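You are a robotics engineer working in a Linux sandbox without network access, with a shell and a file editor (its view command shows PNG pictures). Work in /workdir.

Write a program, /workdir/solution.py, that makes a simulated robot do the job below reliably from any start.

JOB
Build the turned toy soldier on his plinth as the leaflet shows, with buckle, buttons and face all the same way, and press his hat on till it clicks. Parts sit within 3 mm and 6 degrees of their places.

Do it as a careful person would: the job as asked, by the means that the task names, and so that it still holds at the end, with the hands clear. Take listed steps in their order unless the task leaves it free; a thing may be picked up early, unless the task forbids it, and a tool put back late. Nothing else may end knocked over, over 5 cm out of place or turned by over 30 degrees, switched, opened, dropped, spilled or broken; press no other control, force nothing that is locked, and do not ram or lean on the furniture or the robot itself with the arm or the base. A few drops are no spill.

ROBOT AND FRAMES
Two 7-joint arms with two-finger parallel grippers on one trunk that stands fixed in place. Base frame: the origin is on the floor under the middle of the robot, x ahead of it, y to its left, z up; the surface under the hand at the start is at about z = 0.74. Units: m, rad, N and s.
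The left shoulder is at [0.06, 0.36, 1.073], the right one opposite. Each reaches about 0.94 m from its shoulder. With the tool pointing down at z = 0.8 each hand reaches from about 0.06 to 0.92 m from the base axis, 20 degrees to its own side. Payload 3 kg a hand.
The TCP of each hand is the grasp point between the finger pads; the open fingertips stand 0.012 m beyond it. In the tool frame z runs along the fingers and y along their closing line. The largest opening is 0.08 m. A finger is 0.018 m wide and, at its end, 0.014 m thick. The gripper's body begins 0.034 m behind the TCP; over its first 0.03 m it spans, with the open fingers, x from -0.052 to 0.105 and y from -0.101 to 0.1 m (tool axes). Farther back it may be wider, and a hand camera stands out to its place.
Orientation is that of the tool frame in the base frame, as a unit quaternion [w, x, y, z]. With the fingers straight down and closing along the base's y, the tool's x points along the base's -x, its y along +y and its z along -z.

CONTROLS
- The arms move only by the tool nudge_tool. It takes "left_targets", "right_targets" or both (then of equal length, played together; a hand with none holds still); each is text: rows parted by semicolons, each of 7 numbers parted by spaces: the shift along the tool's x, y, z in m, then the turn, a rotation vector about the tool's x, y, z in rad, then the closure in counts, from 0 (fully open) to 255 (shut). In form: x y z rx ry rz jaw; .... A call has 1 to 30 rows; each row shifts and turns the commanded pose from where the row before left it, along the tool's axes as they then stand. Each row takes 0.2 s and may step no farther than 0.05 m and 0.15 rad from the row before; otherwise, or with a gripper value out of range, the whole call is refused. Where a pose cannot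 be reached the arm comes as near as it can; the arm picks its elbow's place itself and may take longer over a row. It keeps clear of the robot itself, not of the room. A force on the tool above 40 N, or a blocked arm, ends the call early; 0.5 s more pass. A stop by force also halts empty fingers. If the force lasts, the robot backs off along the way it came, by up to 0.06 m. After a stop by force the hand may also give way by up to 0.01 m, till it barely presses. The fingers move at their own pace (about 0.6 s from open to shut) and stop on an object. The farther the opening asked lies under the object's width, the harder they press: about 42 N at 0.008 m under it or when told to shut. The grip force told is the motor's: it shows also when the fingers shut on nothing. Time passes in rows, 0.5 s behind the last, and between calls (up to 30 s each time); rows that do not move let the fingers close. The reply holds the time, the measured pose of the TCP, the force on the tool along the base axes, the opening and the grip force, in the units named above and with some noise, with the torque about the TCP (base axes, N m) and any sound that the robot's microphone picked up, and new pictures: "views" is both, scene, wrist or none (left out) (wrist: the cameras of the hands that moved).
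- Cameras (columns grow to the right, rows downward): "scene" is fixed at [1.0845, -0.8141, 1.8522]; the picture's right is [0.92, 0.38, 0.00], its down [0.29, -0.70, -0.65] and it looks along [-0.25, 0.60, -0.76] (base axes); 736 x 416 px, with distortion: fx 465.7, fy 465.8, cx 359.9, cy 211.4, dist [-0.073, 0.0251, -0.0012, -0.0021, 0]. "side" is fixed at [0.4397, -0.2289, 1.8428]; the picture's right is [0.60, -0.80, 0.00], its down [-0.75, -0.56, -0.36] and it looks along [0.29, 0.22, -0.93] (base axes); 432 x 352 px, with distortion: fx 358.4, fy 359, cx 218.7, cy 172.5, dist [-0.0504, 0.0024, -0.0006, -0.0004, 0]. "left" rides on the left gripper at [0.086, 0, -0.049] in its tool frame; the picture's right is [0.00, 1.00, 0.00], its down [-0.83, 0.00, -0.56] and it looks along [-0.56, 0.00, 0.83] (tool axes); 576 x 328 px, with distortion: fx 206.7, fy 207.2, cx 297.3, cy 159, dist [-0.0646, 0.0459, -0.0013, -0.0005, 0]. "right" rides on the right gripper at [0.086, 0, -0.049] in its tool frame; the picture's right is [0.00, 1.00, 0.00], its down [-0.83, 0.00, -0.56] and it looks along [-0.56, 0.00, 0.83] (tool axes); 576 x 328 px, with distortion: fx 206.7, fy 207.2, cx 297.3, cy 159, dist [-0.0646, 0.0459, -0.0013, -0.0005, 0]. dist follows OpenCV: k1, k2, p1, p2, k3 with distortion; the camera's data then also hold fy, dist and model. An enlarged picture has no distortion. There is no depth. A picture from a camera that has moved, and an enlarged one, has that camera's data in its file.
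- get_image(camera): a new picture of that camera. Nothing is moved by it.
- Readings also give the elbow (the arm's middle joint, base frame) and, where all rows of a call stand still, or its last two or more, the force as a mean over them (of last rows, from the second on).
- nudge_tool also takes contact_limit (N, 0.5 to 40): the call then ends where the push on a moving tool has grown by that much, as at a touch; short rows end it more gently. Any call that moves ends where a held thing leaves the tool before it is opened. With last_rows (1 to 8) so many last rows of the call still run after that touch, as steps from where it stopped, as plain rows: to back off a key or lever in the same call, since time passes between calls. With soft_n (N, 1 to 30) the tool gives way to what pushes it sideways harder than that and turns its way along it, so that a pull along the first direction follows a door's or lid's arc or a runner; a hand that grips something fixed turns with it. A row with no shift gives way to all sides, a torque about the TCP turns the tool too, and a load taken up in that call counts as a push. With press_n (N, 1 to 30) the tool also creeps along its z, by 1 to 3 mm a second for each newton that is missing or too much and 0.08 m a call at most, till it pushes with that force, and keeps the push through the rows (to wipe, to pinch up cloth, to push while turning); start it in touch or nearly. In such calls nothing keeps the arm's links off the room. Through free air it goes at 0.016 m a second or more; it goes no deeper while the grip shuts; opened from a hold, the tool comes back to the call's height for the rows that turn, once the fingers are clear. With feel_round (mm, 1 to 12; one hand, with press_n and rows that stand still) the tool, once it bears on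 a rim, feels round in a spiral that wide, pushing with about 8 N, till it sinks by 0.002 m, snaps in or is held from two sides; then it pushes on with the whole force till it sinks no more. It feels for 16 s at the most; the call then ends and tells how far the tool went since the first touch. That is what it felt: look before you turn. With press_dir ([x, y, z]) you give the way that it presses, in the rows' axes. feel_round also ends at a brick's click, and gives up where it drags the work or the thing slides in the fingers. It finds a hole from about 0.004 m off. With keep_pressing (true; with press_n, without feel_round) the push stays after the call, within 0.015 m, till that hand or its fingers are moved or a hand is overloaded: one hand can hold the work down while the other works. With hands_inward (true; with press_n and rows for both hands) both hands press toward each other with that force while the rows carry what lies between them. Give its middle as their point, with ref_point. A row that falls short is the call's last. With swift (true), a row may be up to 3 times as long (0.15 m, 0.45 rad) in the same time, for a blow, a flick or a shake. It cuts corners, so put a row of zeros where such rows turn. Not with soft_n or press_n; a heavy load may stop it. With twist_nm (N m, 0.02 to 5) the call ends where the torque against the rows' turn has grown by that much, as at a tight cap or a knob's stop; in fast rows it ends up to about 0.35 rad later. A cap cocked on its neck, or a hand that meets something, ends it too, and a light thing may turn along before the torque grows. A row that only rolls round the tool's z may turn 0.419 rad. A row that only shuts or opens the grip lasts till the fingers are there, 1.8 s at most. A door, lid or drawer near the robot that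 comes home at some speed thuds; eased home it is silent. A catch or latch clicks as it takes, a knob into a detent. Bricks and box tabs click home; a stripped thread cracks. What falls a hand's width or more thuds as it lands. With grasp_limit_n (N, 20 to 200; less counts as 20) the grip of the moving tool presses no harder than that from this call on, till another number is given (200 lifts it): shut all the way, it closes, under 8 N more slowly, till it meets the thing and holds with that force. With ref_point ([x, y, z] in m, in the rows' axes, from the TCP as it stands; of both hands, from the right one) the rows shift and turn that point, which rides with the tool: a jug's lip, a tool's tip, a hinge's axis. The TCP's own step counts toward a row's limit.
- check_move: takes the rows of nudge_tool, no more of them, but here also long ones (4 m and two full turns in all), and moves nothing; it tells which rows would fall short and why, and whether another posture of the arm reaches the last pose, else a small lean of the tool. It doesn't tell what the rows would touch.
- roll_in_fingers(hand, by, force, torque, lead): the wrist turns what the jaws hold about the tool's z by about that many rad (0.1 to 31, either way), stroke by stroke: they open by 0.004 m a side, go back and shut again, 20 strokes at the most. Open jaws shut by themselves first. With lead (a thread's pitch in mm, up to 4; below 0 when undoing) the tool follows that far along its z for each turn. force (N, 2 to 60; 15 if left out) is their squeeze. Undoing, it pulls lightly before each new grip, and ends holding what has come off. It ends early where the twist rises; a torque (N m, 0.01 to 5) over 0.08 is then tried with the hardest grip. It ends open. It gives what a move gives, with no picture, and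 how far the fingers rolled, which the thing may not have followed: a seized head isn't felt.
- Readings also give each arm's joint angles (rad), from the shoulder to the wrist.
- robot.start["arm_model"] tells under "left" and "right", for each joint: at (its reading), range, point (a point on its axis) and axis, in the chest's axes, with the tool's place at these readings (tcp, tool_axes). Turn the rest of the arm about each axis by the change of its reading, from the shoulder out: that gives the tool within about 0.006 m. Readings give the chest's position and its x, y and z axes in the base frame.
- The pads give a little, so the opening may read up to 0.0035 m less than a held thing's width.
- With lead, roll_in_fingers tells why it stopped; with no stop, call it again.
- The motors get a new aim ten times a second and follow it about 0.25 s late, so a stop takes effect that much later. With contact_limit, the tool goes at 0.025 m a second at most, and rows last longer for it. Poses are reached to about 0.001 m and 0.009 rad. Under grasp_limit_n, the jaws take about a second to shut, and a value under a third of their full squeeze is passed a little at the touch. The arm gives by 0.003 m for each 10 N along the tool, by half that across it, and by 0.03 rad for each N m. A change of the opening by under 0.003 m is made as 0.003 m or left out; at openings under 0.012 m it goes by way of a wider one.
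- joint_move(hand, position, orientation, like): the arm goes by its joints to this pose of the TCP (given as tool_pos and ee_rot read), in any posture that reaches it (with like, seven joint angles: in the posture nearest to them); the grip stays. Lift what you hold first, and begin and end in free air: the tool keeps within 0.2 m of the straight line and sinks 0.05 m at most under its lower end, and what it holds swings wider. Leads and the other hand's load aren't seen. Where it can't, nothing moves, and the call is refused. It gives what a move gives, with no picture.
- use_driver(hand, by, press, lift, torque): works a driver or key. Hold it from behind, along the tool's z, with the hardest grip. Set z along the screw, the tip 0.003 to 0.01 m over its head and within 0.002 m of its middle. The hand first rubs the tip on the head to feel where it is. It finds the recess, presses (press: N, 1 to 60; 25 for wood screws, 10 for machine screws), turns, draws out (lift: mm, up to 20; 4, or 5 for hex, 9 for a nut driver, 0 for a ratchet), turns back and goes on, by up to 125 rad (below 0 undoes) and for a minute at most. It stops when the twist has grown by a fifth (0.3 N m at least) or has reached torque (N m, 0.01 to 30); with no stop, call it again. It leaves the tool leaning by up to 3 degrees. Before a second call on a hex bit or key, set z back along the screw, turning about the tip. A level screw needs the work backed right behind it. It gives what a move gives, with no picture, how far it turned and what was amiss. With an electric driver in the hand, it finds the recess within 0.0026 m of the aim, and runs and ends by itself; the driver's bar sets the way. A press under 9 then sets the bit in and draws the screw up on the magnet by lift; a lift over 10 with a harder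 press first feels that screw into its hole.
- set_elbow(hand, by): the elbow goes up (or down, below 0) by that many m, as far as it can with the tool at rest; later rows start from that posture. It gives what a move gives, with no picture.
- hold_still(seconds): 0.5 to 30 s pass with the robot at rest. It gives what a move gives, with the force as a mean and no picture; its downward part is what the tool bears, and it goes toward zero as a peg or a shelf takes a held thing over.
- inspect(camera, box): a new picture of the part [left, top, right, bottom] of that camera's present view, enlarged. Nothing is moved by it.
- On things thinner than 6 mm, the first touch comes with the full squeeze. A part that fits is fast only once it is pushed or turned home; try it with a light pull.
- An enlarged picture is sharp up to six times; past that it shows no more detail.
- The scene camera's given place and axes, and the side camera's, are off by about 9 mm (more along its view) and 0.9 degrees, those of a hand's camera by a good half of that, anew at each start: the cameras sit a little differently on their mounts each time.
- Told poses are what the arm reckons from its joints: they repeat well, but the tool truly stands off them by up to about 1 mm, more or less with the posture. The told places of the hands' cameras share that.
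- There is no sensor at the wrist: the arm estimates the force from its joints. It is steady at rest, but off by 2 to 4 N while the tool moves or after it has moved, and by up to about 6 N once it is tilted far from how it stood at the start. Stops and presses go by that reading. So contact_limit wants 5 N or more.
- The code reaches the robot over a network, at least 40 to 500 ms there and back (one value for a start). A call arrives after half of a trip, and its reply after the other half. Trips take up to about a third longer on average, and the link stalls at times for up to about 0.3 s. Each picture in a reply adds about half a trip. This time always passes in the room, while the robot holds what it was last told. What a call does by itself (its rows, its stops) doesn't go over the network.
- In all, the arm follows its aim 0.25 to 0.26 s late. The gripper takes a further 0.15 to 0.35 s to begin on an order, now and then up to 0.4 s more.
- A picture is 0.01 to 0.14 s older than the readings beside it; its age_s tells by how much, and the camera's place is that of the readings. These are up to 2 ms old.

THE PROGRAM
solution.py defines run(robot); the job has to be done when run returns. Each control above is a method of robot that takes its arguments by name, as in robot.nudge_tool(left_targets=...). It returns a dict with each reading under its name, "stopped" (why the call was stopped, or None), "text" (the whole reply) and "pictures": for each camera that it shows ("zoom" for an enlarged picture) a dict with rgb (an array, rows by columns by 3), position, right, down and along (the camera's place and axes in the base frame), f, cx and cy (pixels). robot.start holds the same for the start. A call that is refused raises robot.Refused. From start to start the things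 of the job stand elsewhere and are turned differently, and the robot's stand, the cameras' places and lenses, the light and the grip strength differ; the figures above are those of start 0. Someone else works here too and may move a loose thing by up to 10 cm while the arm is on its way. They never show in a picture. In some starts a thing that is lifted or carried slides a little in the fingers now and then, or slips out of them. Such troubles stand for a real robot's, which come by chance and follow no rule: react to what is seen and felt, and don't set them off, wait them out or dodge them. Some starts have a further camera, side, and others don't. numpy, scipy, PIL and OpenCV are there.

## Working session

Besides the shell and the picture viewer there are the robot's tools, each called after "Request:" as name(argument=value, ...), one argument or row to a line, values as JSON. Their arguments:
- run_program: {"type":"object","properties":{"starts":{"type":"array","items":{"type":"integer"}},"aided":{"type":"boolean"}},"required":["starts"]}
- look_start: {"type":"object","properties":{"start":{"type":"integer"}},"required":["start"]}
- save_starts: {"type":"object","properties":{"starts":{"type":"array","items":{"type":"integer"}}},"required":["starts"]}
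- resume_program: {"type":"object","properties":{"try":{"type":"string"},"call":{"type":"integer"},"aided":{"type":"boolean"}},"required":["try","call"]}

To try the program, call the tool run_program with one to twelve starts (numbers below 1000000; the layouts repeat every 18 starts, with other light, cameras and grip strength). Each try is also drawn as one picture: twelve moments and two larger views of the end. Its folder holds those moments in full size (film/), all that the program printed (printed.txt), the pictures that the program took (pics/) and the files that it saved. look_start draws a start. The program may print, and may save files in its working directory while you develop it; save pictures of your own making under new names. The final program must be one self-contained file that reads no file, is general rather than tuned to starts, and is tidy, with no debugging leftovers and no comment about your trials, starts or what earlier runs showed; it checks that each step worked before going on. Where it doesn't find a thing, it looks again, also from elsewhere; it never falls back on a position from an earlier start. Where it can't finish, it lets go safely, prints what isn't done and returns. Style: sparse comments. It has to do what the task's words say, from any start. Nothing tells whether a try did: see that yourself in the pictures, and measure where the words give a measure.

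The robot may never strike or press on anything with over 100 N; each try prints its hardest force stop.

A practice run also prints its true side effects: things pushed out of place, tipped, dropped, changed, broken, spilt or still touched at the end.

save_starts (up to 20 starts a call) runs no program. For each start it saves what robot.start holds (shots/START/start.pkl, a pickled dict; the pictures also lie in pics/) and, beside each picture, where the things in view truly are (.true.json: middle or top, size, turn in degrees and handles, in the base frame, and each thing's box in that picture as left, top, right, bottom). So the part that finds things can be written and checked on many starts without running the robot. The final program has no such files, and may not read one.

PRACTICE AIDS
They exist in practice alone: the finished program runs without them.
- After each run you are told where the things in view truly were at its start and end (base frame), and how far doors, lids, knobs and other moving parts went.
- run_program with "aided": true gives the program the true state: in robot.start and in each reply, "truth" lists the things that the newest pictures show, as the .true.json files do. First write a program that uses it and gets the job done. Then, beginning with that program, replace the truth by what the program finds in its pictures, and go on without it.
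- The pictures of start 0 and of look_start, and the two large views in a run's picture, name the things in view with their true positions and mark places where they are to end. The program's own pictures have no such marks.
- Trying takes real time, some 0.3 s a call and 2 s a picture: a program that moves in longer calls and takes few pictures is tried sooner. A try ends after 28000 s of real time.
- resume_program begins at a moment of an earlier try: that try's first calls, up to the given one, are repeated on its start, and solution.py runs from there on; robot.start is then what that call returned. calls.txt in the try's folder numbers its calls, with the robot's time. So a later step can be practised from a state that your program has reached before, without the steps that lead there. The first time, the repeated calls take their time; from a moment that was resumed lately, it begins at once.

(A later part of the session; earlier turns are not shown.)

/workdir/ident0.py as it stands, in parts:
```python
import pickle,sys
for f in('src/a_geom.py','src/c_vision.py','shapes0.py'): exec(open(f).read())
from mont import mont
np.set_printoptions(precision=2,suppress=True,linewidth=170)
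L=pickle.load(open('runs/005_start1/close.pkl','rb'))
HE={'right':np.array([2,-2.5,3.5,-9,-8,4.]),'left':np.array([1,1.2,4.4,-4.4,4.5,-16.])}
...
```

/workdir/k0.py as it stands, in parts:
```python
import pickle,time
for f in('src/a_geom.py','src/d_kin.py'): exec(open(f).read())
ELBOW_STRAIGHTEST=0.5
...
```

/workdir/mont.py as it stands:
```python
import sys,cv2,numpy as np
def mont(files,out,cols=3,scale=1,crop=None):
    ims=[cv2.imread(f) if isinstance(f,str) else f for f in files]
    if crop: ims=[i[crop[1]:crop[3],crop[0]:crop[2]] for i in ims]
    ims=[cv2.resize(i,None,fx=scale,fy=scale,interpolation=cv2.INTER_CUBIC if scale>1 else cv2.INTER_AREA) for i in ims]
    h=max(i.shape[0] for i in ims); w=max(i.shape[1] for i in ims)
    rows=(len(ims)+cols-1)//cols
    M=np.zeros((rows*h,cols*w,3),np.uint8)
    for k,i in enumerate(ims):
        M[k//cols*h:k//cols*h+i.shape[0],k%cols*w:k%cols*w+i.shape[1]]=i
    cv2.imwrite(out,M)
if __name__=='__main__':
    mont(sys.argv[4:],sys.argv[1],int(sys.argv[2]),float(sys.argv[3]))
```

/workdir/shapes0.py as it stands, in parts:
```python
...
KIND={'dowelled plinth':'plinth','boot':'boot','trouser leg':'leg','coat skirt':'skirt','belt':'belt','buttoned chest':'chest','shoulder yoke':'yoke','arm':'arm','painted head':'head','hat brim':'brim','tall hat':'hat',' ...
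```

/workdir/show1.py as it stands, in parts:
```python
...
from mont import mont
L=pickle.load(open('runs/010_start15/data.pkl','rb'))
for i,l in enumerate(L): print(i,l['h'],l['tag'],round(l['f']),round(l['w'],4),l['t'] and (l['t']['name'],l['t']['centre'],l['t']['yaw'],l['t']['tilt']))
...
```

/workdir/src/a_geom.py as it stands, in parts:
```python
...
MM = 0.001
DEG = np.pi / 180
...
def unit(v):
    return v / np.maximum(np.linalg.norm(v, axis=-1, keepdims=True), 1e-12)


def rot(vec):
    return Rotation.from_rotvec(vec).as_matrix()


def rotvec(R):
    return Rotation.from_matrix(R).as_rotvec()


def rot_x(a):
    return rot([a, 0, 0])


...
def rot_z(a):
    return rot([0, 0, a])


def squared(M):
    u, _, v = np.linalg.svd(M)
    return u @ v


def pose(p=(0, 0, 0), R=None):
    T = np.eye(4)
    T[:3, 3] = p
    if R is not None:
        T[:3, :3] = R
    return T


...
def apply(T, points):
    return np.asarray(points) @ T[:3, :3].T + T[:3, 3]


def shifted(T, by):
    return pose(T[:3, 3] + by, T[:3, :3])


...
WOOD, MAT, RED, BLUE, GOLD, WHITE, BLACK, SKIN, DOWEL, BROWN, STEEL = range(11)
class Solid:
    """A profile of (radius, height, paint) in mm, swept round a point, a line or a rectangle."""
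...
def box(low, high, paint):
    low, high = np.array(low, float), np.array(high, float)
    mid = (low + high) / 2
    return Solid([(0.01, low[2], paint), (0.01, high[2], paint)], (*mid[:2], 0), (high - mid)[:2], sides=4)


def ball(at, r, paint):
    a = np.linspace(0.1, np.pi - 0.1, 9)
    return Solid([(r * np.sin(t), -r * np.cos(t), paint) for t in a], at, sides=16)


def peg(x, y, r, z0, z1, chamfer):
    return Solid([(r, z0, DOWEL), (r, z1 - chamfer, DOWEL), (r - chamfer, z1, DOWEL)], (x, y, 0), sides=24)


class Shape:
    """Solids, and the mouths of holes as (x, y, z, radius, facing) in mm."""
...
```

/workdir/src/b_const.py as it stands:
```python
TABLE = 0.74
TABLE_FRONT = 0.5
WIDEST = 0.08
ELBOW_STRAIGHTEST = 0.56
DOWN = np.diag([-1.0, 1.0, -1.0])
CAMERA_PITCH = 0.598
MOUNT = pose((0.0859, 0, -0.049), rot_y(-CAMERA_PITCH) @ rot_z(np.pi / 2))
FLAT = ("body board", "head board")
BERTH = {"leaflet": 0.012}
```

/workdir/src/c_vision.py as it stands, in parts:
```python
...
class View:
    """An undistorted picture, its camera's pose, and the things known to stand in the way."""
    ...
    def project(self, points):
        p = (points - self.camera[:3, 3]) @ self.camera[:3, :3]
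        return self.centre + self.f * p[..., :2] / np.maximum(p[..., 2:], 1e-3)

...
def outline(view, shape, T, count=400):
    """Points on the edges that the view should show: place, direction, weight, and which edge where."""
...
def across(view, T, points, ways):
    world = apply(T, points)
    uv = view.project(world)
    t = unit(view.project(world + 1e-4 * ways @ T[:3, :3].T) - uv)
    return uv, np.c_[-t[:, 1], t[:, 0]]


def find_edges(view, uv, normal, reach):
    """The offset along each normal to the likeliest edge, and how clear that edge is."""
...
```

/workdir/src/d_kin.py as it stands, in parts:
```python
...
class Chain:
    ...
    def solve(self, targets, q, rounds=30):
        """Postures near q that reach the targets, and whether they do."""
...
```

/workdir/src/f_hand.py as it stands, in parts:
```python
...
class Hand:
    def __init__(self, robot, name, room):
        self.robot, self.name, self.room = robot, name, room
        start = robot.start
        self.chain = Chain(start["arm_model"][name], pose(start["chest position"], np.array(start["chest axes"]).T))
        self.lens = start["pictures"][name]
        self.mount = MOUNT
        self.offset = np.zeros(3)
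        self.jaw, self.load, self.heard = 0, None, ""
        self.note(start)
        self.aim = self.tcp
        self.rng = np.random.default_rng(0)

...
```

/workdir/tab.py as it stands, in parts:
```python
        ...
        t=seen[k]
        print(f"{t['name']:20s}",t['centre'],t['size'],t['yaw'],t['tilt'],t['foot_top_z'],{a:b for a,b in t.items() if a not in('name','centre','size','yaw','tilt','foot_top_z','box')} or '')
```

```bash
cd /workdir; cat > ident1.py <<'E'
import pickle,sys,copy,json,os
for f in('src/a_geom.py','src/b_const.py','src/c_vision.py','shapes0.py'): exec(open(f).read())
from mont import mont
np.set_printoptions(precision=2,suppress=True,linewidth=170)
P=dict(
plinth=dict(prof=[(55,0,BROWN),(55,8,BROWN),(52,10,BROWN),(50,15,BROWN),(44,22,BROWN)],peg=[13,4,94,1]),
boot=dict(prof=[(10.6,0,BLACK),(11.6,1,BLACK),(11.6,8,BLACK),(10.3,12,BLACK),(10.8,22,GOLD),(12,22.1,GOLD),(12,25.3,GOLD),(11.3,26,BLACK),(11.2,26.01,BLACK)],m=[5.2,4.4,0.9]),
leg=dict(prof=[(9.3,0,WHITE),(10,0.8,WHITE),(11.1,10,WHITE),(11.5,20,WHITE),(10.5,33.2,WHITE),(9.8,34,WHITE)],m=[5.2,4.4,0.9]),
skirt=dict(prof=[(28,0,GOLD),(28,2.5,RED),(27,10,RED),(23.5,19,RED)],peg=[12,3,39,.8],m=[13,4.5]),
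belt=dict(prof=[(23.2,0,BLACK),(24,.8,BLACK),(24,8.2,BLACK),(23.2,9,BLACK)],m=[12,3.4],buckle=[7,22,25.5,.5,8.5]),
chest=dict(prof=[(22,0,RED),(23.5,8,RED),(25.5,20,RED),(26,32,RED),(24.5,39,RED),(21,42,RED)],peg=[12,3,50,.8]),
yoke=dict(prof=[(14,0,BLUE),(14,10,BLUE)],core=[35],peg=[0,4,23,1.],m=[12,3.4,37,7]),
arm=dict(prof=[(6,10,WHITE),(6,15,RED),(6,60,RED)],top=[(10.5,60,GOLD),(10.5,69,GOLD),(7,73,GOLD)],ball=[5.5,5.5]),
head=dict(prof=[(15,0,GOLD),(16,3,SKIN),(18.3,7,SKIN),(19.3,18,SKIN),(18.5,34,SKIN)],peg=[0,4,50,1.],nose=[20,18,2.8]),
brim=dict(prof=[(25,0,BLACK),(26,1,BLACK),(26,4,BLACK),(25,5,BLACK)],m=[5.2,4.4,0.9]),
hat=dict(prof=[(18.8,0,GOLD),(18.8,5,BLUE),(18.2,5.1,BLUE),(21,33,BLUE),(20,34,BLUE)],m=[4.2,3.4,.8]),
plume=dict(prof=[(4,15,WHITE),(7,20,WHITE),(8,26,WHITE),(6.5,33,WHITE),(3.5,37.5,WHITE),(0.5,39,WHITE)],ring=[(5.5,12,GOLD),(5.5,15,GOLD)],stem=[(2.3,0,DOWEL),(3,.7,DOWEL),(3,12,DOWEL)]),
)
if os.path.exists('P1.pkl') and 'fresh' not in sys.argv: P0=copy.deepcopy(P); P.update({k:v for k,v in pickle.load(open('P1.pkl','rb')).items() if k not in sys.argv})
else: P0=copy.deepcopy(P)
def build(n,p):
    S=[Solid(p['prof'],core=(p['core'][0],0) if 'core' in p else (0,0))]; M=[]; H=p['prof'][-1][1]
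    for k in('top','ring','stem'):
        if k in p: S.append(Solid(p[k],sides=32))
    if 'peg' in p:
        d,r,z,c=p['peg']
        for s in((1,-1) if n not in('yoke','head') else (0,)):
            S.append(peg(*((0,s*d) if n=='skirt' else (s*d,0)),r,H,z,c))
    m=p.get('m')
    if n in('boot','leg','brim','hat'): M=[(0,0,H,m[0],1),(0,0,0,m[0],-1)]
    if n=='skirt': M=[(s*m[0],0,H,m[1],1) for s in(1,-1)]
    if n=='belt':
        M=[(0,s*m[0],H,m[1],1) for s in(1,-1)]; a,b,c,d,e=p['buckle']; S.append(box((-a,-c,d),(a,-b,e),GOLD))
    if n=='yoke': M=[(s*m[k],0,H,m[k+1],1) for s in(1,-1) for k in(0,2)]
    if n=='arm': S.append(ball((0,0,p['ball'][0]),p['ball'][1],SKIN))
    if n=='head': S.append(ball((0,-p['nose'][0],p['nose'][1]),p['nose'][2],SKIN))
    return Shape(S,M)
def keys(n):
    K=[]
    for k,v in P[n].items():
        for i,e in enumerate(v):
            if isinstance(e,(tuple,list)):
                K+=[(k,i,0)]
                if not(i==0 and e[1]==0): K+=[(k,i,1)]
            else: K.append((k,i,None))
    return K
def get(p,k): return p[k[0]][k[1]] if k[2] is None else p[k[0]][k[1]][k[2]]
def put(p,k,x):
    if k[2] is None: p[k[0]][k[1]]=x
    else: e=list(p[k[0]][k[1]]); e[k[2]]=x; p[k[0]][k[1]]=tuple(e)
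def campose(c):
    return pose(c['position'],squared(np.stack([c['right'],c['down'],c['along']],1)))
def delta(x): return pose(x[:3]*MM,rot(x[3:]*MM))
def slopes(view,world,normal):
    p=(world-view.camera[:3,3])@view.camera[:3,:3]
    return (view.f/p[:,2:]*np.c_[normal,-(normal*p[:,:2]).sum(1)/p[:,2]])@view.camera[:3,:3].T,p[:,2]
def draw(v,sh,T,sc=2,crop=(108,468)):
    im=cv2.resize(v.rgb[...,::-1],None,fx=sc,fy=sc,interpolation=cv2.INTER_CUBIC)
    im=(255*(im/255.)**.7).astype(np.uint8)
    p,t,w,_=outline(v,sh,T,250)
    for q,k in zip((v.project(apply(T,p))+.5)*sc-.5,w): cv2.circle(im,tuple((q*16).astype(int)),14,(0,255,0) if k==1 else (255,255,0),-1,cv2.LINE_AA,4)
    return im[:,int(crop[0]*sc):int(crop[1]*sc)]
OBJ={}
def add(run,t,h,rgb,f,c,cam):
    n=KIND[t['name']]; key=(run,n,tuple(t['centre']))
    if key not in OBJ:
        sh=build(n,P[n]); R=rot_z(t['yaw']*DEG)
        if n=='arm': R=R@rot_x((-85 if run==1 else 85)*DEG)
        elif t['tilt']: R=R@rot_x(t['tilt']*DEG)
        T=pose(np.array(t['centre'])-R@[0,0,sh.height/2],R)
        if not t['tilt']: T[2,3]=t['foot_top_z'][0]
        OBJ[key]=dict(n=n,T=T,T0=T.copy(),vs=[],t=t,run=run)
    v=View(rgb,f,c,cam); v.told=cam; v.h=(run,h); v.shift=np.zeros(3); OBJ[key]['vs'].append(v)
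for l in pickle.load(open('runs/005_start1/close.pkl','rb')):
    c=l['c']; add(1,l['t'],l['h'],c['rgb'],c['f'],(c['cx'],c['cy']),campose(c))
DATA=pickle.load(open('runs/010_start15/data.pkl','rb'))
for l in DATA:
    if l['tag']=='part': add(15,l['t'],l['h'],l['rgb'],l['f'],l['c'],l['tool']@MOUNT)
OBJ=list(OBJ.values())
HE={(1,'right'):np.array([2,-2.5,3.5,-9,-8,4.]),(1,'left'):np.array([1,1.2,4.4,-4.4,4.5,-16.]),(15,'left'):np.zeros(6),(15,'right'):np.zeros(6)}
OFF={k:np.zeros(3) for k in HE}
def setcams():
    for o in OBJ:
        for v in o['vs']: v.camera=shifted(v.told@delta(HE[v.h]),(v.shift+OFF[v.h])*MM)
def step(reach,shape=True,objs=None,vs=0.2):
    objs=objs or OBJ
    idx={};N=0
    def al(k,n):
        nonlocal N; idx[k]=np.arange(N,N+n); N+=n
    for k in HE: al(k,6); al(('off',k),3)
    for n in P: al(n,len(keys(n)))
    for i,o in enumerate(objs):
        al(i,6)
        for v in o['vs']: al(id(v),3)
    H=np.zeros((N,N));b=np.zeros(N)
    def prior(i,r,s): H[i,i]+=1/np.asarray(s)**2; b[i]+=r/np.asarray(s)**2
    for k in HE: prior(idx[k],-HE[k],[5,5,5,15,15,15]); prior(idx['off',k],-OFF[k],0.7)
    SH={};D={}
    for n in P:
        SH[n]=build(n,P[n]); K=keys(n)
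        prior(idx[n],np.array([get(P0[n],k)-get(P[n],k) for k in K])*shape,0.5 if shape else 1e-3)
        D[n]=[]
        if shape:
            for k in K:
                p=copy.deepcopy(P[n]); put(p,k,get(p,k)+1e-3); D[n].append((build(n,p).edges[:,:6]-SH[n].edges[:,:6])/1e-3)
    stats=[]
    for i,o in enumerate(objs):
        sh=SH[o['n']];T=o['T']; c=apply(T,[0,0,0 if not o['t']['tilt'] else sh.height/2]);c0=apply(o['T0'],[0,0,0 if not o['t']['tilt'] else sh.height/2])
        up=not o['t']['tilt']
        prior(idx[i],np.r_[c0-c,rotvec(o['T0'][:3,:3]@T[:3,:3].T)]/MM,[.4,.4,.1 if up else .4]+([.5,.5,30] if up else [300]*3))
        for v in o['vs']:
            prior(idx[id(v)],-v.shift,vs)
            p,t,w,(k,s)=outline(v,sh,T,400)
            uv,nm=across(v,T,p,t); X=apply(T,p); g,z=slopes(v,X,nm); px=v.f/z.mean()*MM
            r,cl=find_edges(v,uv,nm,max(reach*px,1.5))
            sig=np.hypot(.4,.05*px); sc=max(reach*px/3,sig)
            wt=w*cl/(1+(r/sc)**2)**2/sig**2*0.15
            g=g*MM; Rc=v.camera[:3,:3]
            J=[-g@Rc,-np.cross(X-v.camera[:3,3],g)@Rc,-g,g,np.cross(X-c,g),-g]; I=[idx[v.h],idx['off',v.h],idx[i],idx[id(v)]]
            if shape:
                J.append(np.stack([(((d[k,:3]*s+d[k,3:]*(1-s))@T[:3,:3].T)*g).sum(1)/MM for d in D[o['n']]],1)); I.append(idx[o['n']])
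            J=np.hstack(J);I=np.concatenate(I)
            H[np.ix_(I,I)]+=J.T@(J*wt[:,None]); b[I]+=J.T@(wt*r)
            v.q=((abs(r)<max(1,.15*px))*cl*w).sum()/w.sum(); stats.append(v.q)
        o['c']=c
    x=np.linalg.solve(H,b)
    for k in HE: HE[k]=HE[k]+x[idx[k]]; OFF[k]=OFF[k]+x[idx['off',k]]
    for n in P:
        for k,d in zip(keys(n),x[idx[n]]): put(P[n],k,get(P[n],k)+d)
        for key in('prof','top','ring','stem'):
            for i in range(1,len(P[n].get(key,[]))):
                if P[n][key][i][1]<P[n][key][i-1][1]+.01: put(P[n],(key,i,1),P[n][key][i-1][1]+.01)
    for i,o in enumerate(objs):
        d=x[idx[i]]*MM; o['T']=pose(o['c']+d[:3],rot(d[3:]))@pose(-o['c'])@o['T']
        for v in o['vs']: v.shift=v.shift+x[idx[id(v)]]
    setcams(); return np.mean(stats)
def sheet(run,kinds,out,sc=1.3):
    mont([draw(v,build(o['n'],P[o['n']]),o['T'],sc) for o in OBJ if o['run']==run and o['n'] in kinds for v in o['vs']],out,4,1)
if __name__=='__main__':
    if os.path.exists('S1.pkl'):
        a,b,c=pickle.load(open('S1.pkl','rb')); HE.update(a); OFF.update(b)
        for o,(T,s) in zip(OBJ,c):
            o['T']=T
            for v,k in zip(o['vs'],s): v.shift=k
        setcams()
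    else:
        setcams()
        good=[o for o in OBJ if not o['t']['tilt']]
        for r in(8,6,6,4,4,3,2,2,1.5): print(r,step(r,False,good,.05),*HE.values(),flush=True)
        for o in OBJ:
            if o['t']['tilt']:
                best=[]
                for az in range(0,360,90 if o['t']['tilt']>45 else 45):
                    sh=build(o['n'],P[o['n']]);t=o['t']
                    R=rot_z(t['yaw']*DEG+az*DEG)@rot_x(t['tilt']*DEG)@rot_z(-az*DEG)
                    T=pose(np.array(t['centre'])-R@[0,0,sh.height/2],R);q=0
                    for v in o['vs']:
                        p,tt,w,_=outline(v,sh,T,200);uv,nm=across(v,T,p,tt);r,cl=find_edges(v,uv,nm,v.f/.15*.002);q+=(cl*np.exp(-(r/(v.f/.15*.001))**2)).mean()
                    best.append((q,az,T))
                q,az,T=max(best,key=lambda a:a[0]); o['T']=T;o['T0']=T.copy(); print(o['n'],o['t']['yaw'],az,q)
        for r in(2,2,1.5): print(r,step(r,False),flush=True)
    for r in(1.2,1,.8,.6,.5,.4,.4): print(r,step(r),flush=True)
    for k in HE: print(k,HE[k],OFF[k])
    for o in OBJ: print(o['run'],o['n'],(o['T'][:3,3]-o['T0'][:3,3])/MM,np.array([v.q for v in o['vs']]),np.array([np.linalg.norm(v.shift) for v in o['vs']]))
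    for n in P: print(n,{k:[tuple(round(float(x),2) for x in e[:2]) if isinstance(e,tuple) else round(float(e),2) for e in v] for k,v in P[n].items()})
    pickle.dump(P,open('P1.pkl','wb')); pickle.dump((HE,OFF,[(o['T'],[v.shift for v in o['vs']]) for o in OBJ]),open('S1.pkl','wb'))
E
rm -f P1.pkl S1.pkl; time python ident1.py
```

```text
8 0.0631693222297994 [ 1.96 -2.    4.43 -4.63 -5.66  3.84] [  1.08   0.25   4.54  -8.82   4.99 -13.89] [ -3.09  -3.36  -1.77 -30.96  29.42  10.73] [ 2.25  0.61 -6.78  9.09 -5.59  0.93]
6 0.17007946404630908 [ 1.66 -2.45  5.06 -6.34 -4.58  2.79] [  1.24   0.12   5.11  -8.48   3.38 -15.3 ] [ -2.44  -4.44  -2.25 -44.98  31.42  13.07] [ 2.53 -0.33 -9.17  5.63 -3.35 -1.24]
6 0.22807077653695762 [ 1.62 -2.68  5.33 -7.15 -4.8   2.54] [  1.2    0.21   5.26  -7.77   3.36 -15.45] [ -0.37  -4.07  -2.03 -46.    22.93  13.81] [  2.36  -1.03 -10.37   2.42  -0.65  -3.35]
4 0.28733251460788406 [ 1.73 -2.98  5.29 -8.64 -5.72  2.28] [  1.35   0.07   5.63  -7.73   2.17 -15.94] [  0.81  -3.06  -1.58 -40.98  17.57  12.32] [  2.43  -1.59 -10.91  -0.66  -0.68  -3.48]
4 0.3132673798596564 [ 1.75 -3.04  5.27 -9.   -6.02  2.22] [  1.4    0.02   5.78  -7.82   1.71 -15.96] [  1.65  -1.96  -0.97 -33.25  13.53  11.19] [  2.49  -1.68 -11.22  -1.23  -0.94  -3.2 ]
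3 0.3478078846445134 [  1.84  -3.22   5.11 -10.03  -6.56   2.03] [  1.37  -0.22   6.08  -8.41   1.57 -16.02] [  2.19  -0.63  -0.43 -24.24  10.97   9.26] [  2.57  -1.72 -11.47  -1.61  -1.34  -3.16]
2 0.3881539100832978 [  1.98  -3.23   4.8  -10.55  -7.27   1.74] [  1.33  -0.67   6.57  -9.82   1.27 -16.06] [  2.53   0.3   -0.23 -18.92   9.2    8.48] [  2.64  -1.65 -11.72  -1.54  -1.72  -3.14]
2 0.41812900570586015 [  2.08  -3.12   4.66 -10.24  -7.8    1.56] [  1.26  -0.91   6.85 -10.65   1.5  -15.98] [  2.76   0.98   0.06 -14.56   8.1    7.62] [  2.66  -1.5  -11.88  -0.85  -1.83  -3.16]
1.5 0.44762096379351496 [  2.17  -3.1    4.53 -10.39  -8.32   1.27] [  1.2   -1.16   7.17 -11.42   1.7  -15.87] [  2.82   1.52   0.33 -10.91   7.89   6.91] [  2.69  -1.39 -12.05  -0.39  -2.04  -3.11]
arm -169.0 0 0.9645637317983705
arm -138.0 0 1.9400645747296854
leg 178.0 0 2.317848920631625
leg -173.0 0 3.363177149697927
yoke 87.0 90 4.136313512951669
arm 173.0 0 2.0249191828876505
arm 97.0 0 2.602308322795918
2 0.3949368476176881
2 0.48810670692765207
1.5 0.5199705355445419
1.2 0.5424363766900564
1 0.6806144521384937
0.8 0.7152321248461757
0.6 0.7317618150750985
0.5 0.7406346662418345
0.4 0.73743286716703
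0.4 0.7439962571978213
(1, 'right') [ 2.02 -2.94  4.18 -9.61 -6.62  1.96] [-0.76  0.92  0.04]
(1, 'left') [  1.28   0.23   5.97  -5.56   2.72 -14.6 ] [0.29 1.1  1.32]
(15, 'left') [ 3.32  2.89  0.02 -0.79  5.48  6.56] [ 0.74 -1.13  0.09]
(15, 'right') [  2.61  -1.18 -12.31   0.69  -1.46  -4.39] [0.9  1.03 0.06]
1 plume [-0.01  0.02 -0.01] [0.83 0.7  0.51] [0.16 0.11 0.14]
1 hat [ 0.06 -0.07  0.02] [0.92 0.8  0.88] [0.17 0.13 0.23]
1 arm [-1.63 -0.38  0.72] [0.18 0.14 0.12] [0.03 0.06 0.03]
1 brim [ 0.02 -0.03 -0.1 ] [0.97 0.87 0.83] [0.25 0.29 0.09]
1 arm [0.68 0.19 0.29] [0.8  0.81 0.79] [0.19 0.22 0.06]
1 head [ 0.16 -0.13  0.06] [0.85 0.82 0.79] [0.34 0.16 0.12]
1 plinth [0.17 0.27 0.04] [0.79 0.76 0.79] [0.07 0.13 0.06]
1 boot [-0.27  0.05 -0.12] [0.96 0.86 0.88] [0.11 0.38 0.29]
1 skirt [-0.55  0.03 -0.03] [0.91 0.66 0.67] [0.37 0.31 0.29]
1 boot [ 0.05 -0.4  -0.06] [0.97 0.87 0.91] [0.12 0.25 0.12]
1 yoke [ 0.3   0.19 -0.03] [0.93 0.94 0.96] [0.17 0.23 0.24]
1 chest [ 0.1  -0.1   0.12] [0.66 0.7  0.71] [0.27 0.36 0.25]
1 leg [0.17 0.2  0.11] [0.73 0.74 0.79] [0.1  0.08 0.34]
1 belt [ 0.24 -0.06  0.  ] [0.62 0.77 0.7 ] [0.15 0.17 0.2 ]
1 leg [-0.19 -0.27 -0.22] [0.8  0.75 0.84] [0.19 0.16 0.16]
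15 plinth [ 0.34 -0.35  0.11] [0.72 0.68 0.68 0.78 0.67 0.7  0.77 0.75 0.73 0.83 0.73 0.75] [0.1  0.19 0.09 0.11 0.2  0.29 0.17 0.16 0.29 0.18 0.28 0.07]
15 boot [ 0.37  0.21 -0.03] [0.91 0.84 0.89 0.85 0.17 0.85] [0.15 0.18 0.56 0.74 1.51 0.38]
15 leg [-0.53 -0.5  -0.55] [0.88 0.84 0.81 0.64 0.38 0.81] [0.13 0.19 0.16 0.56 0.41 0.22]
15 boot [ 0.07 -0.15  0.2 ] [0.9  0.83 0.18 0.21 0.18 0.84] [0.39 0.28 0.16 0.23 1.23 0.45]
15 leg [-0.01 -0.01  0.15] [0.75 0.77 0.78 0.4  0.29 0.8 ] [0.29 0.3  0.19 0.17 1.   0.07]
15 skirt [ 0.12  0.17 -0.14] [0.79 0.73 0.73 0.54 0.51 0.69] [0.11 0.43 0.54 0.29 0.24 0.41]
15 belt [-0.12 -0.16 -0.06] [0.7  0.83 0.85 0.82 0.77 0.73] [0.1  0.21 0.24 0.04 0.31 0.38]
15 chest [ 0.14 -0.09 -0.06] [0.57 0.68 0.7  0.76 0.78] [0.16 0.35 0.09 0.3  0.63]
15 yoke [-0.15  0.13 -0.35] [0.91 0.93 0.94 0.93 0.93 0.93] [0.13 0.13 0.28 0.17 0.38 0.22]
15 arm [-0.26  0.26 -0.57] [0.82 0.88 0.77] [0.17 0.12 0.24]
15 arm [ 0.29  0.28 -0.54] [0.84 0.84 0.82 0.79] [0.28 0.17 0.11 0.17]
15 head [ 0.27 -0.17  0.02] [0.82 0.72 0.73 0.77 0.75 0.68] [0.2  0.41 0.3  0.46 0.27 0.27]
15 brim [-0.36 -0.06 -0.1 ] [0.81 0.85 0.85 0.8  0.81 0.74] [0.17 0.14 0.2  0.27 0.26 0.34]
15 plume [-0.38  0.33  0.  ] [0.74 0.67 0.7  0.38 0.75 0.68] [0.19 0.13 0.22 0.16 0.12 0.16]
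15 hat [-0.37 -0.07  0.09] [0.74 0.77 0.78 0.85 0.88 0.77] [0.1  0.25 0.32 0.12 0.15 0.05]
plinth {'prof': [(54.52, 0.0), (54.74, 8.34), (52.27, 10.11), (50.41, 15.23), (45.26, 21.4)], 'peg': [13.45, 3.97, 94.11, 0.86]}
boot {'prof': [(10.41, 0.0), (11.96, 1.03), (11.99, 6.54), (10.33, 11.49), (10.91, 21.88), (12.03, 22.21), (12.09, 25.67), (11.39, 26.3), (11.22, 26.35)], 'm': [5.31, 4.4, 0.9]}
leg {'prof': [(9.66, 0.0), (10.3, 0.63), (11.15, 10.26), (11.32, 20.47), (10.33, 33.17), (9.7, 33.8)], 'm': [5.32, 4.4, 0.9]}
skirt {'prof': [(27.77, 0.0), (27.95, 2.6), (27.65, 8.6), (23.76, 18.37)], 'peg': [11.89, 2.98, 39.09, 0.96], 'm': [13.36, 4.33]}
belt {'prof': [(23.47, 0.0), (24.12, 0.54), (24.23, 8.05), (23.45, 8.92)], 'm': [11.88, 3.38], 'buckle': [6.86, 23.02, 25.48, 0.57, 8.2]}
chest {'prof': [(23.23, 0.0), (24.32, 7.92), (25.54, 20.03), (25.97, 32.42), (24.79, 38.48), (22.2, 41.3)], 'peg': [11.94, 3.0, 49.78, 1.02]}
yoke {'prof': [(13.8, 0.0), (13.91, 8.88)], 'core': [34.47], 'peg': [0.0, 3.96, 22.87, 1.21], 'm': [11.91, 3.33, 36.22, 6.76]}
arm {'prof': [(6.35, 10.45), (6.32, 15.99), (6.32, 59.72)], 'top': [(10.4, 59.72), (10.4, 68.5), (6.9, 72.4)], 'ball': [5.91, 5.88]}
head {'prof': [(16.42, 0.0), (16.85, 3.57), (18.93, 7.12), (19.56, 17.95), (18.77, 33.58)], 'peg': [0.0, 3.98, 49.52, 1.2], 'nose': [20.5, 17.79, 2.7]}
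brim {'prof': [(25.07, 0.0), (25.76, 0.78), (25.81, 3.82), (24.83, 4.88)], 'm': [5.36, 4.4, 0.9]}
hat {'prof': [(19.08, 0.0), (18.54, 5.1), (18.63, 5.41), (21.13, 32.47), (20.34, 33.34)], 'm': [4.16, 3.4, 0.8]}
plume {'prof': [(4.46, 14.54), (7.65, 19.77), (8.03, 27.27), (5.98, 34.26), (3.22, 37.32), (1.69, 38.73)], 'ring': [(5.76, 11.63), (5.83, 14.69)], 'stem': [(2.34, 0.0), (3.0, 0.75), (2.98, 12.0)]}
real	0m13.805s
user	0m13.303s
sys	0m0.596s
```

```bash
cd /workdir; sed -i "s/(15,'left'):np.zeros(6),(15,'right'):np.zeros(6)/(15,'left'):np.array([3.4,4.5,0,8,4,6.]),(15,'right'):np.array([2.6,-1.2,-12.3,.7,-1.5,-4.4])/; s/for r in(8,6,6,4,4,3,2,2,1.5)/for r in(3,3,2,2,2,1.5,1.5,1,1)/; s/(-85 if run==1 else 85)/85/; s/for r in(2,2,1.5): print/for r in(4,4,3,3,2,2,1.5): print/" ident1.py; rm S1.pkl; python ident1.py | tail -50
cat > f0.py <<'E'
from ident1 import *
F=[l for l in DATA if l['tag']=='finger']
ims=[]
for l in (F[1],F[4]):
    im=cv2.resize(l['rgb'][...,::-1],None,fx=3,fy=3,interpolation=cv2.INTER_CUBIC); im=(255*(im/255.)**.6).astype(np.uint8)
    for x in range(0,576,50): cv2.putText(im,str(x),(3*x,15),0,.5,(0,255,255)); cv2.line(im,(3*x+1,15),(3*x+1,25),(0,255,255))
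    for y in range(0,326,50): cv2.putText(im,str(y),(0,3*y),0,.5,(0,255,255)); cv2.line(im,(0,3*y+1),(25,3*y+1),(0,255,255))
    ims.append(im)
mont(ims,'v/a.png',1,1)
E
python f0.py
```

```text
0.6 0.8097294289637825
0.5 0.8107734883234263
0.4 0.8112262202421364
0.4 0.8102717193729916
(1, 'right') [ 1.84 -2.74  3.23 -9.48 -5.62  1.26] [-0.71  0.91 -0.27]
(1, 'left') [  1.47   0.88   3.7   -5.37   2.35 -14.3 ] [0.31 0.95 0.41]
(15, 'left') [ 3.43  2.89 -1.15 -1.31  5.1   6.83] [ 0.76 -1.16  0.31]
(15, 'right') [  2.65  -1.09 -13.01   0.77  -1.72  -4.19] [ 0.93  1.06 -0.06]
1 plume [ 0.11 -0.04  0.01] [0.82 0.85 0.66] [0.07 0.11 0.16]
1 hat [ 0.03 -0.11  0.01] [0.92 0.89 0.92] [0.17 0.09 0.19]
1 arm [-7.48 -0.51  0.03] [0.31 0.21 0.27] [0.17 0.36 0.17]
1 brim [ 0.01 -0.06 -0.11] [0.97 0.87 0.82] [0.24 0.3  0.14]
1 arm [0.91 0.08 0.29] [0.81 0.84 0.8 ] [0.33 0.32 0.05]
1 head [ 0.2  -0.16  0.09] [0.86 0.86 0.84] [0.37 0.14 0.19]
1 plinth [0.16 0.35 0.01] [0.79 0.79 0.8 ] [0.14 0.15 0.02]
1 boot [-0.23  0.05 -0.1 ] [0.97 0.88 0.9 ] [0.11 0.24 0.17]
1 skirt [-0.38  0.03  0.06] [0.92 0.92 0.93] [0.36 0.32 0.11]
1 boot [ 0.1  -0.42 -0.04] [0.97 0.88 0.92] [0.14 0.16 0.2 ]
1 yoke [ 0.19  0.19 -0.02] [0.93 0.94 0.96] [0.15 0.15 0.14]
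1 chest [ 0.09 -0.13  0.1 ] [0.66 0.74 0.74] [0.4  0.24 0.16]
1 leg [0.1  0.2  0.05] [0.74 0.74 0.79] [0.08 0.09 0.29]
1 belt [ 0.22 -0.03 -0.04] [0.63 0.77 0.7 ] [0.07 0.2  0.1 ]
1 leg [-0.13 -0.21 -0.31] [0.8  0.75 0.83] [0.2  0.2  0.25]
15 plinth [ 0.36 -0.34  0.14] [0.73 0.7  0.71 0.78 0.68 0.76 0.79 0.77 0.78 0.85 0.74 0.76] [0.12 0.15 0.13 0.17 0.18 0.27 0.18 0.16 0.24 0.19 0.26 0.08]
15 boot [ 0.39  0.29 -0.05] [0.93 0.86 0.89 0.9  0.88 0.88] [0.19 0.06 0.19 0.09 0.33 0.1 ]
15 leg [-0.43 -0.47 -0.45] [0.88 0.84 0.81 0.64 0.61 0.81] [0.17 0.15 0.13 0.28 0.11 0.22]
15 boot [-0.05 -0.02 -0.01] [0.9  0.87 0.91 0.86 0.87 0.86] [0.15 0.19 0.12 0.28 0.17 0.33]
15 leg [-0.03  0.02 -0.11] [0.75 0.77 0.78 0.75 0.79 0.81] [0.24 0.19 0.24 0.31 0.23 0.22]
15 skirt [0.17 0.13 0.08] [0.89 0.9  0.91 0.93 0.93 0.9 ] [0.21 0.26 0.2  0.25 0.19 0.07]
15 belt [-0.1  -0.17  0.02] [0.7  0.82 0.85 0.83 0.8  0.73] [0.05 0.17 0.29 0.23 0.14 0.42]
15 chest [ 0.18 -0.12 -0.02] [0.62 0.73 0.73 0.77 0.78] [0.19 0.26 0.11 0.31 0.48]
15 yoke [-0.1   0.1  -0.21] [0.91 0.93 0.94 0.93 0.93 0.92] [0.14 0.11 0.23 0.08 0.2  0.17]
15 arm [-0.28  0.06 -0.67] [0.85 0.91 0.79] [0.18 0.1  0.25]
15 arm [ 0.09  0.27 -0.64] [0.85 0.89 0.84 0.8 ] [0.29 0.19 0.1  0.19]
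15 head [ 0.31 -0.13  0.1 ] [0.82 0.8  0.8  0.81 0.78 0.74] [0.19 0.43 0.34 0.35 0.3  0.3 ]
15 brim [-0.33 -0.04 -0.11] [0.8  0.86 0.85 0.79 0.82 0.74] [0.16 0.12 0.25 0.23 0.22 0.4 ]
15 plume [-0.33  0.35  0.05] [0.84 0.77 0.82 0.39 0.83 0.8 ] [0.24 0.15 0.21 0.17 0.17 0.16]
15 hat [-0.35 -0.06  0.07] [0.74 0.86 0.9  0.89 0.92 0.89] [0.09 0.22 0.24 0.13 0.19 0.12]
plinth {'prof': [(54.77, 0.0), (54.95, 8.31), (52.48, 10.19), (50.56, 15.3), (45.66, 21.31)], 'peg': [13.51, 3.98, 94.17, 0.77]}
boot {'prof': [(11.29, 0.0), (12.06, 0.55), (12.13, 6.09), (10.37, 10.5), (10.97, 21.66), (12.16, 22.02), (12.21, 25.48), (11.51, 26.11), (11.51, 26.13)], 'm': [5.36, 4.4, 0.9]}
leg {'prof': [(9.72, 0.0), (10.38, 0.61), (11.24, 10.31), (11.42, 20.69), (10.43, 33.43), (9.8, 34.06)], 'm': [5.37, 4.4, 0.9]}
skirt {'prof': [(27.87, 0.0), (27.92, 2.62), (27.97, 7.82), (24.03, 17.66)], 'peg': [12.02, 3.01, 38.66, 1.03], 'm': [13.51, 4.38]}
belt {'prof': [(23.48, 0.0), (24.29, 0.58), (24.43, 8.2), (23.64, 9.09)], 'm': [11.98, 3.4], 'buckle': [6.92, 23.34, 25.69, 0.65, 8.35]}
chest {'prof': [(23.39, 0.0), (24.49, 7.9), (25.72, 20.01), (26.14, 32.14), (25.36, 37.96), (22.5, 41.6)], 'peg': [12.04, 3.02, 50.19, 1.02]}
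yoke {'prof': [(13.89, 0.0), (14.0, 8.94)], 'core': [34.69], 'peg': [0.0, 3.99, 23.0, 1.21], 'm': [11.99, 3.35, 36.46, 6.81]}
arm {'prof': [(6.38, 10.3), (6.35, 15.87), (6.35, 59.77)], 'top': [(10.44, 59.76), (10.44, 68.31), (7.16, 72.23)], 'ball': [5.75, 5.91]}
head {'prof': [(16.88, 0.0), (17.0, 3.35), (19.04, 6.9), (19.65, 18.0), (18.86, 33.41)], 'peg': [0.0, 3.99, 49.41, 1.21], 'nose': [20.77, 17.97, 2.69]}
brim {'prof': [(25.19, 0.0), (25.86, 0.77), (25.91, 3.82), (24.92, 4.89)], 'm': [5.37, 4.4, 0.9]}
hat {'prof': [(19.16, 0.0), (18.74, 5.93), (18.73, 5.94), (21.2, 32.57), (20.41, 33.44)], 'm': [4.18, 3.4, 0.8]}
plume {'prof': [(5.86, 14.52), (7.79, 20.03), (7.93, 27.94), (5.89, 34.36), (3.2, 37.25), (1.87, 38.58)], 'ring': [(5.79, 11.45), (5.84, 14.51)], 'stem': [(2.16, 0.0), (3.01, 0.53), (2.98, 12.0)]}
```

View /workdir/v/a.png

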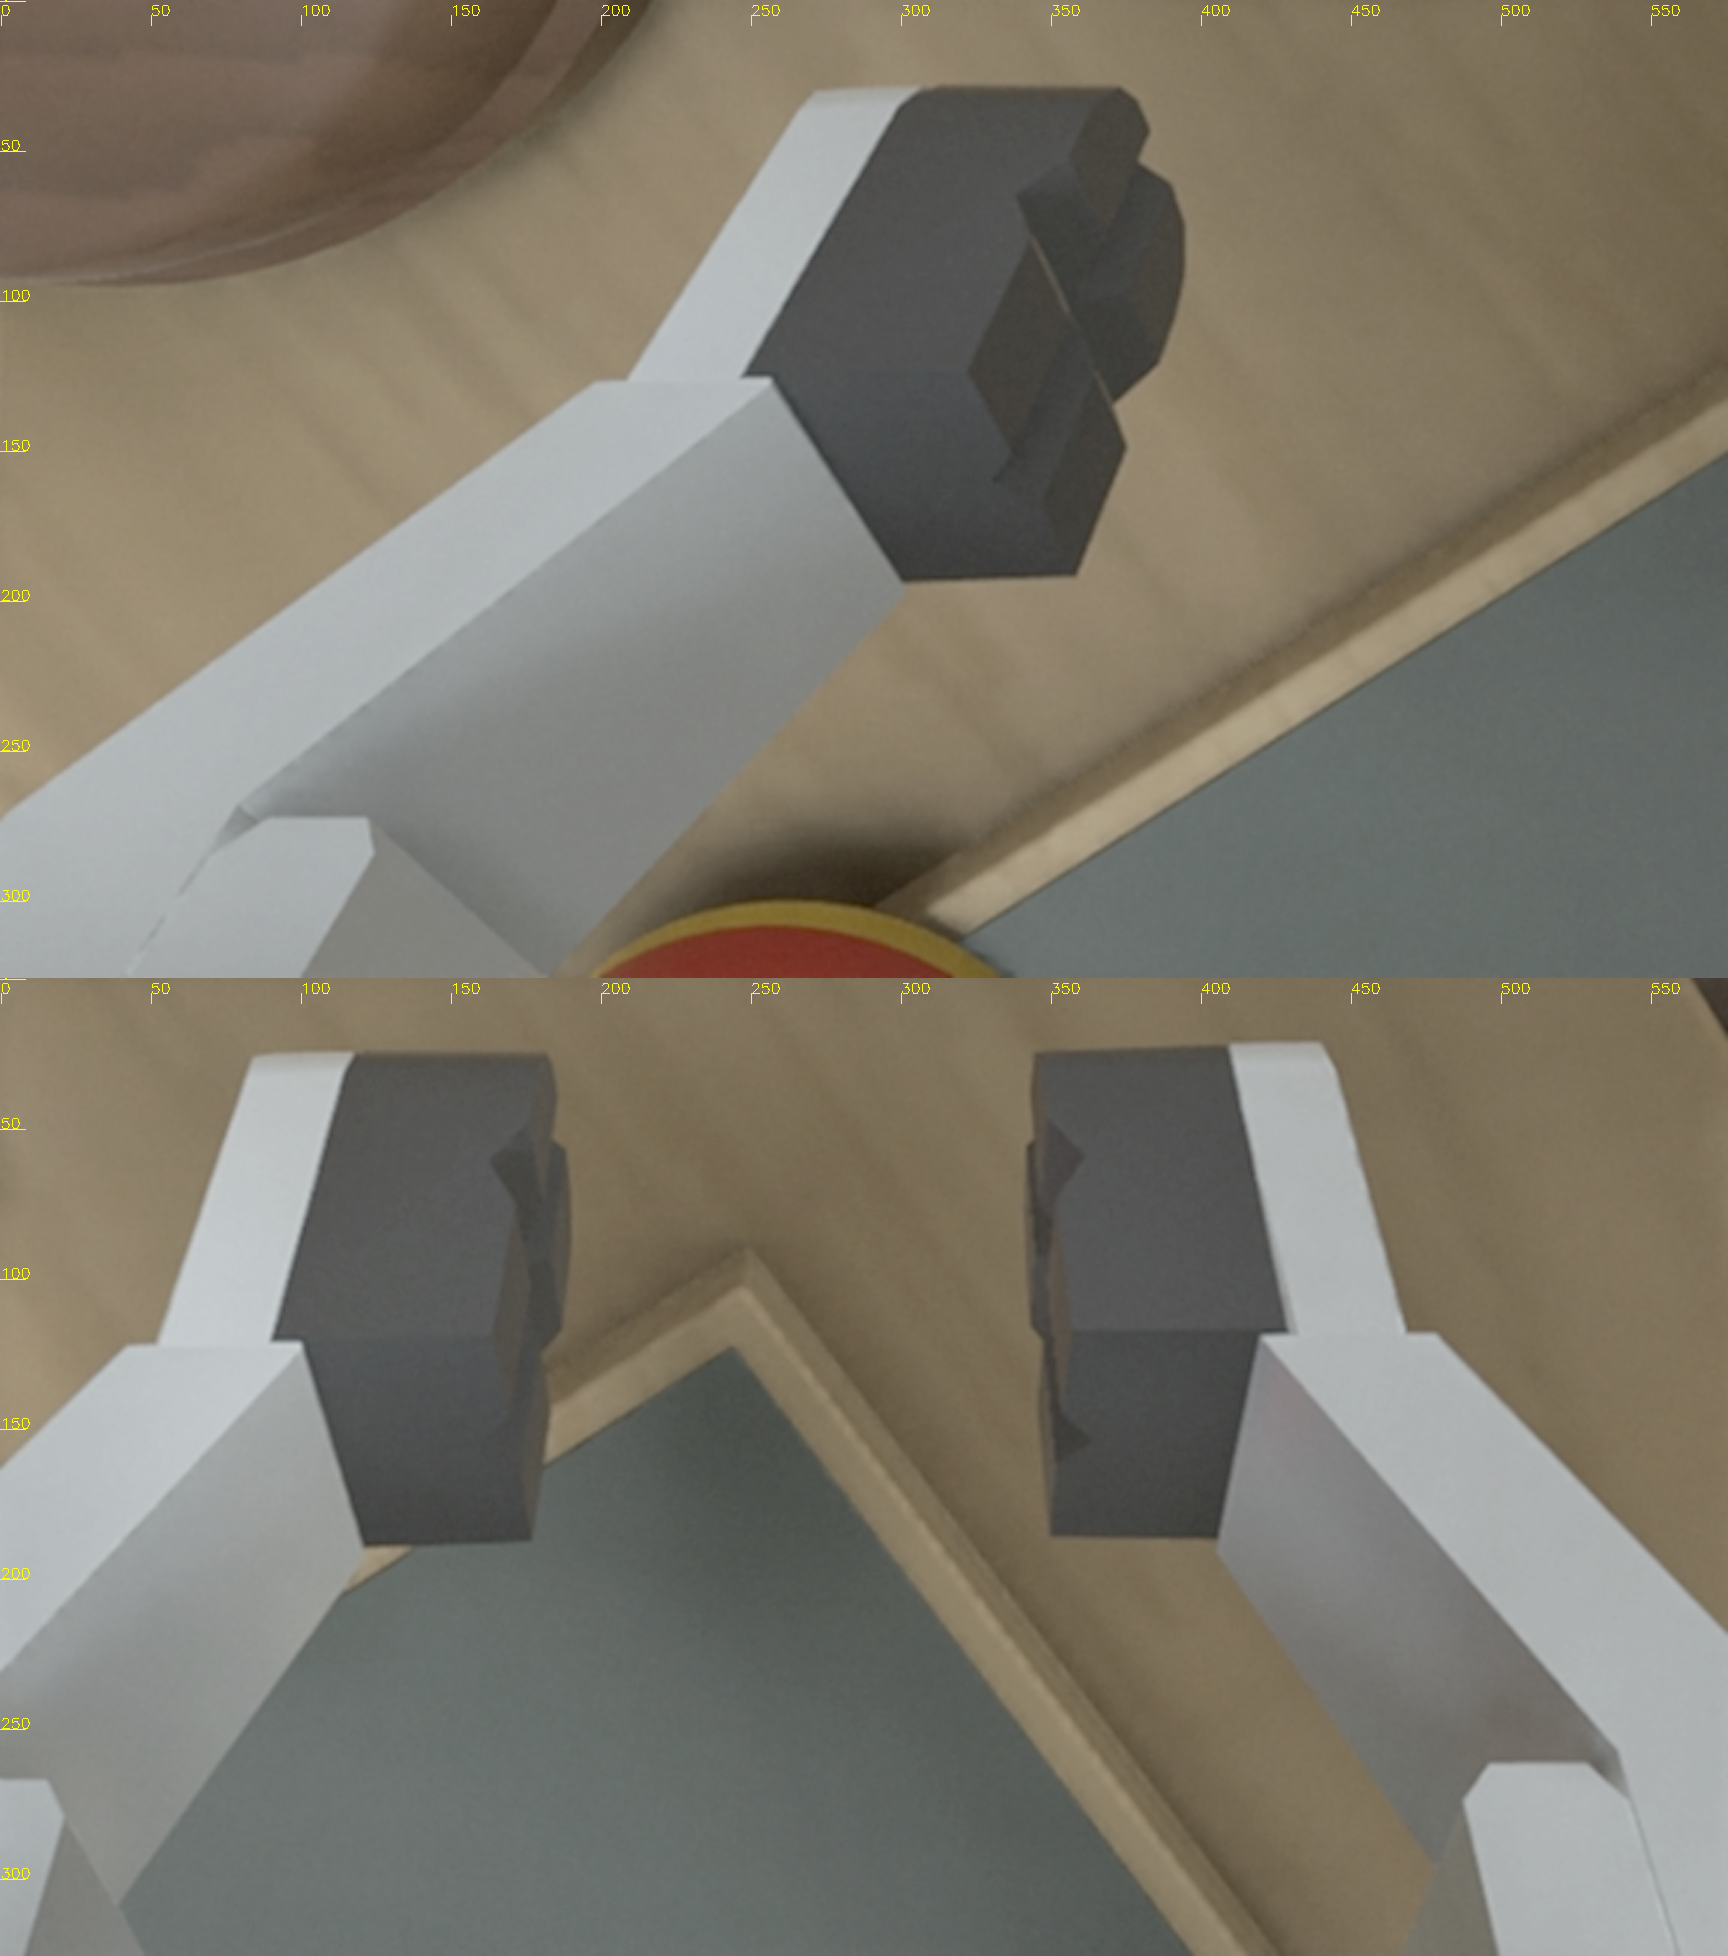

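```bash
cd /workdir; cat > f1.py <<'E'
from ident1 import *
a,b,c=pickle.load(open('S1.pkl','rb')); HE.update(a)
F=[l for l in DATA if l['tag']=='finger']
cam=MOUNT@delta(HE[15,'left'])
pts=dict(A=(798,110,250,1065),B=(627,378,157,1341),C=(595,381,127,1346),D=(772,378,302,1342),E=(903,582,363,1546),F=(1076,574,531,1539),G=(900,103,345,1072),H=(745,375,272,1339),I=(820,91,258,1054),J=(1118,87,546,1053),L=(240,805,None,1750),M=(368,818,48,1780),N=(270,818,None,1763))
for k,(u1,v1,u2,v2) in pts.items():
    A=np.zeros((3,3));B=np.zeros(3)
    obs=[(F[1],u1,v1,-1),(F[4],u2,v2-978,-1)] if u2 else [(F[1],u1,v1,-1),(F[4],{'L':1617,'N':1588}[k],v2-978,1)]
    for l,u,v,s in obs:
        d=cam[:3,:3]@unit(np.r_[(np.array([u-1,v-1])/3-l['c'])/l['f'],1]); o=cam[:3,3]-[0,s*l['w']/2,0]
        d=d*[1,s,1];o=o*[1,s,1]
        Q=np.eye(3)-np.outer(d,d);A+=Q;B+=Q@o
    print(k,np.linalg.solve(A,B)/MM)
C=pickle.load(open('runs/006_start1/cal.pkl','rb')); print(len(C)); 
for l in C: print({k:v for k,v in l.items() if np.ndim(v)==0 and not isinstance(v,dict)},list(l))
E
python f1.py | cut -c1-200 | head -60
```

```text
A [ 9.43 13.71  7.95]
B [ 8.94 14.15 -5.86]
C [ 9.07 15.32 -6.11]
D [ 8.99  7.89 -5.97]
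E [-8.25  7.92 -6.  ]
F [-8.68 -0.05 -5.51]
G [8.73 9.27 8.46]
H [ 8.73  9.3  -5.67]
I [ 8.27 14.    9.79]
J [ 7.11 -0.19 10.72]
L [  9.74  17.78 -22.32]
M [ 10.55  12.36 -23.07]
N [  9.31  16.76 -22.56]
64Traceback (most recent call last):
    return a.ndim
           ^^^^^^
AttributeError: 'tuple' object has no attribute 'ndim'

During handling of the above exception, another exception occurred:

Traceback (most recent call last):
  File "/workdir/f1.py", line 15, in <module>
    for l in C: print({k:v for k,v in l.items() if np.ndim(v)==0 and not isinstance(v,dict)},list(l))
                                                   ~~~~~~~^^^
ValueError: setting an array element with a sequence. The requested array has an inhomogeneous shape after 2 dimensions. The detected shape was (2, 3) + inhomogeneous part.
```

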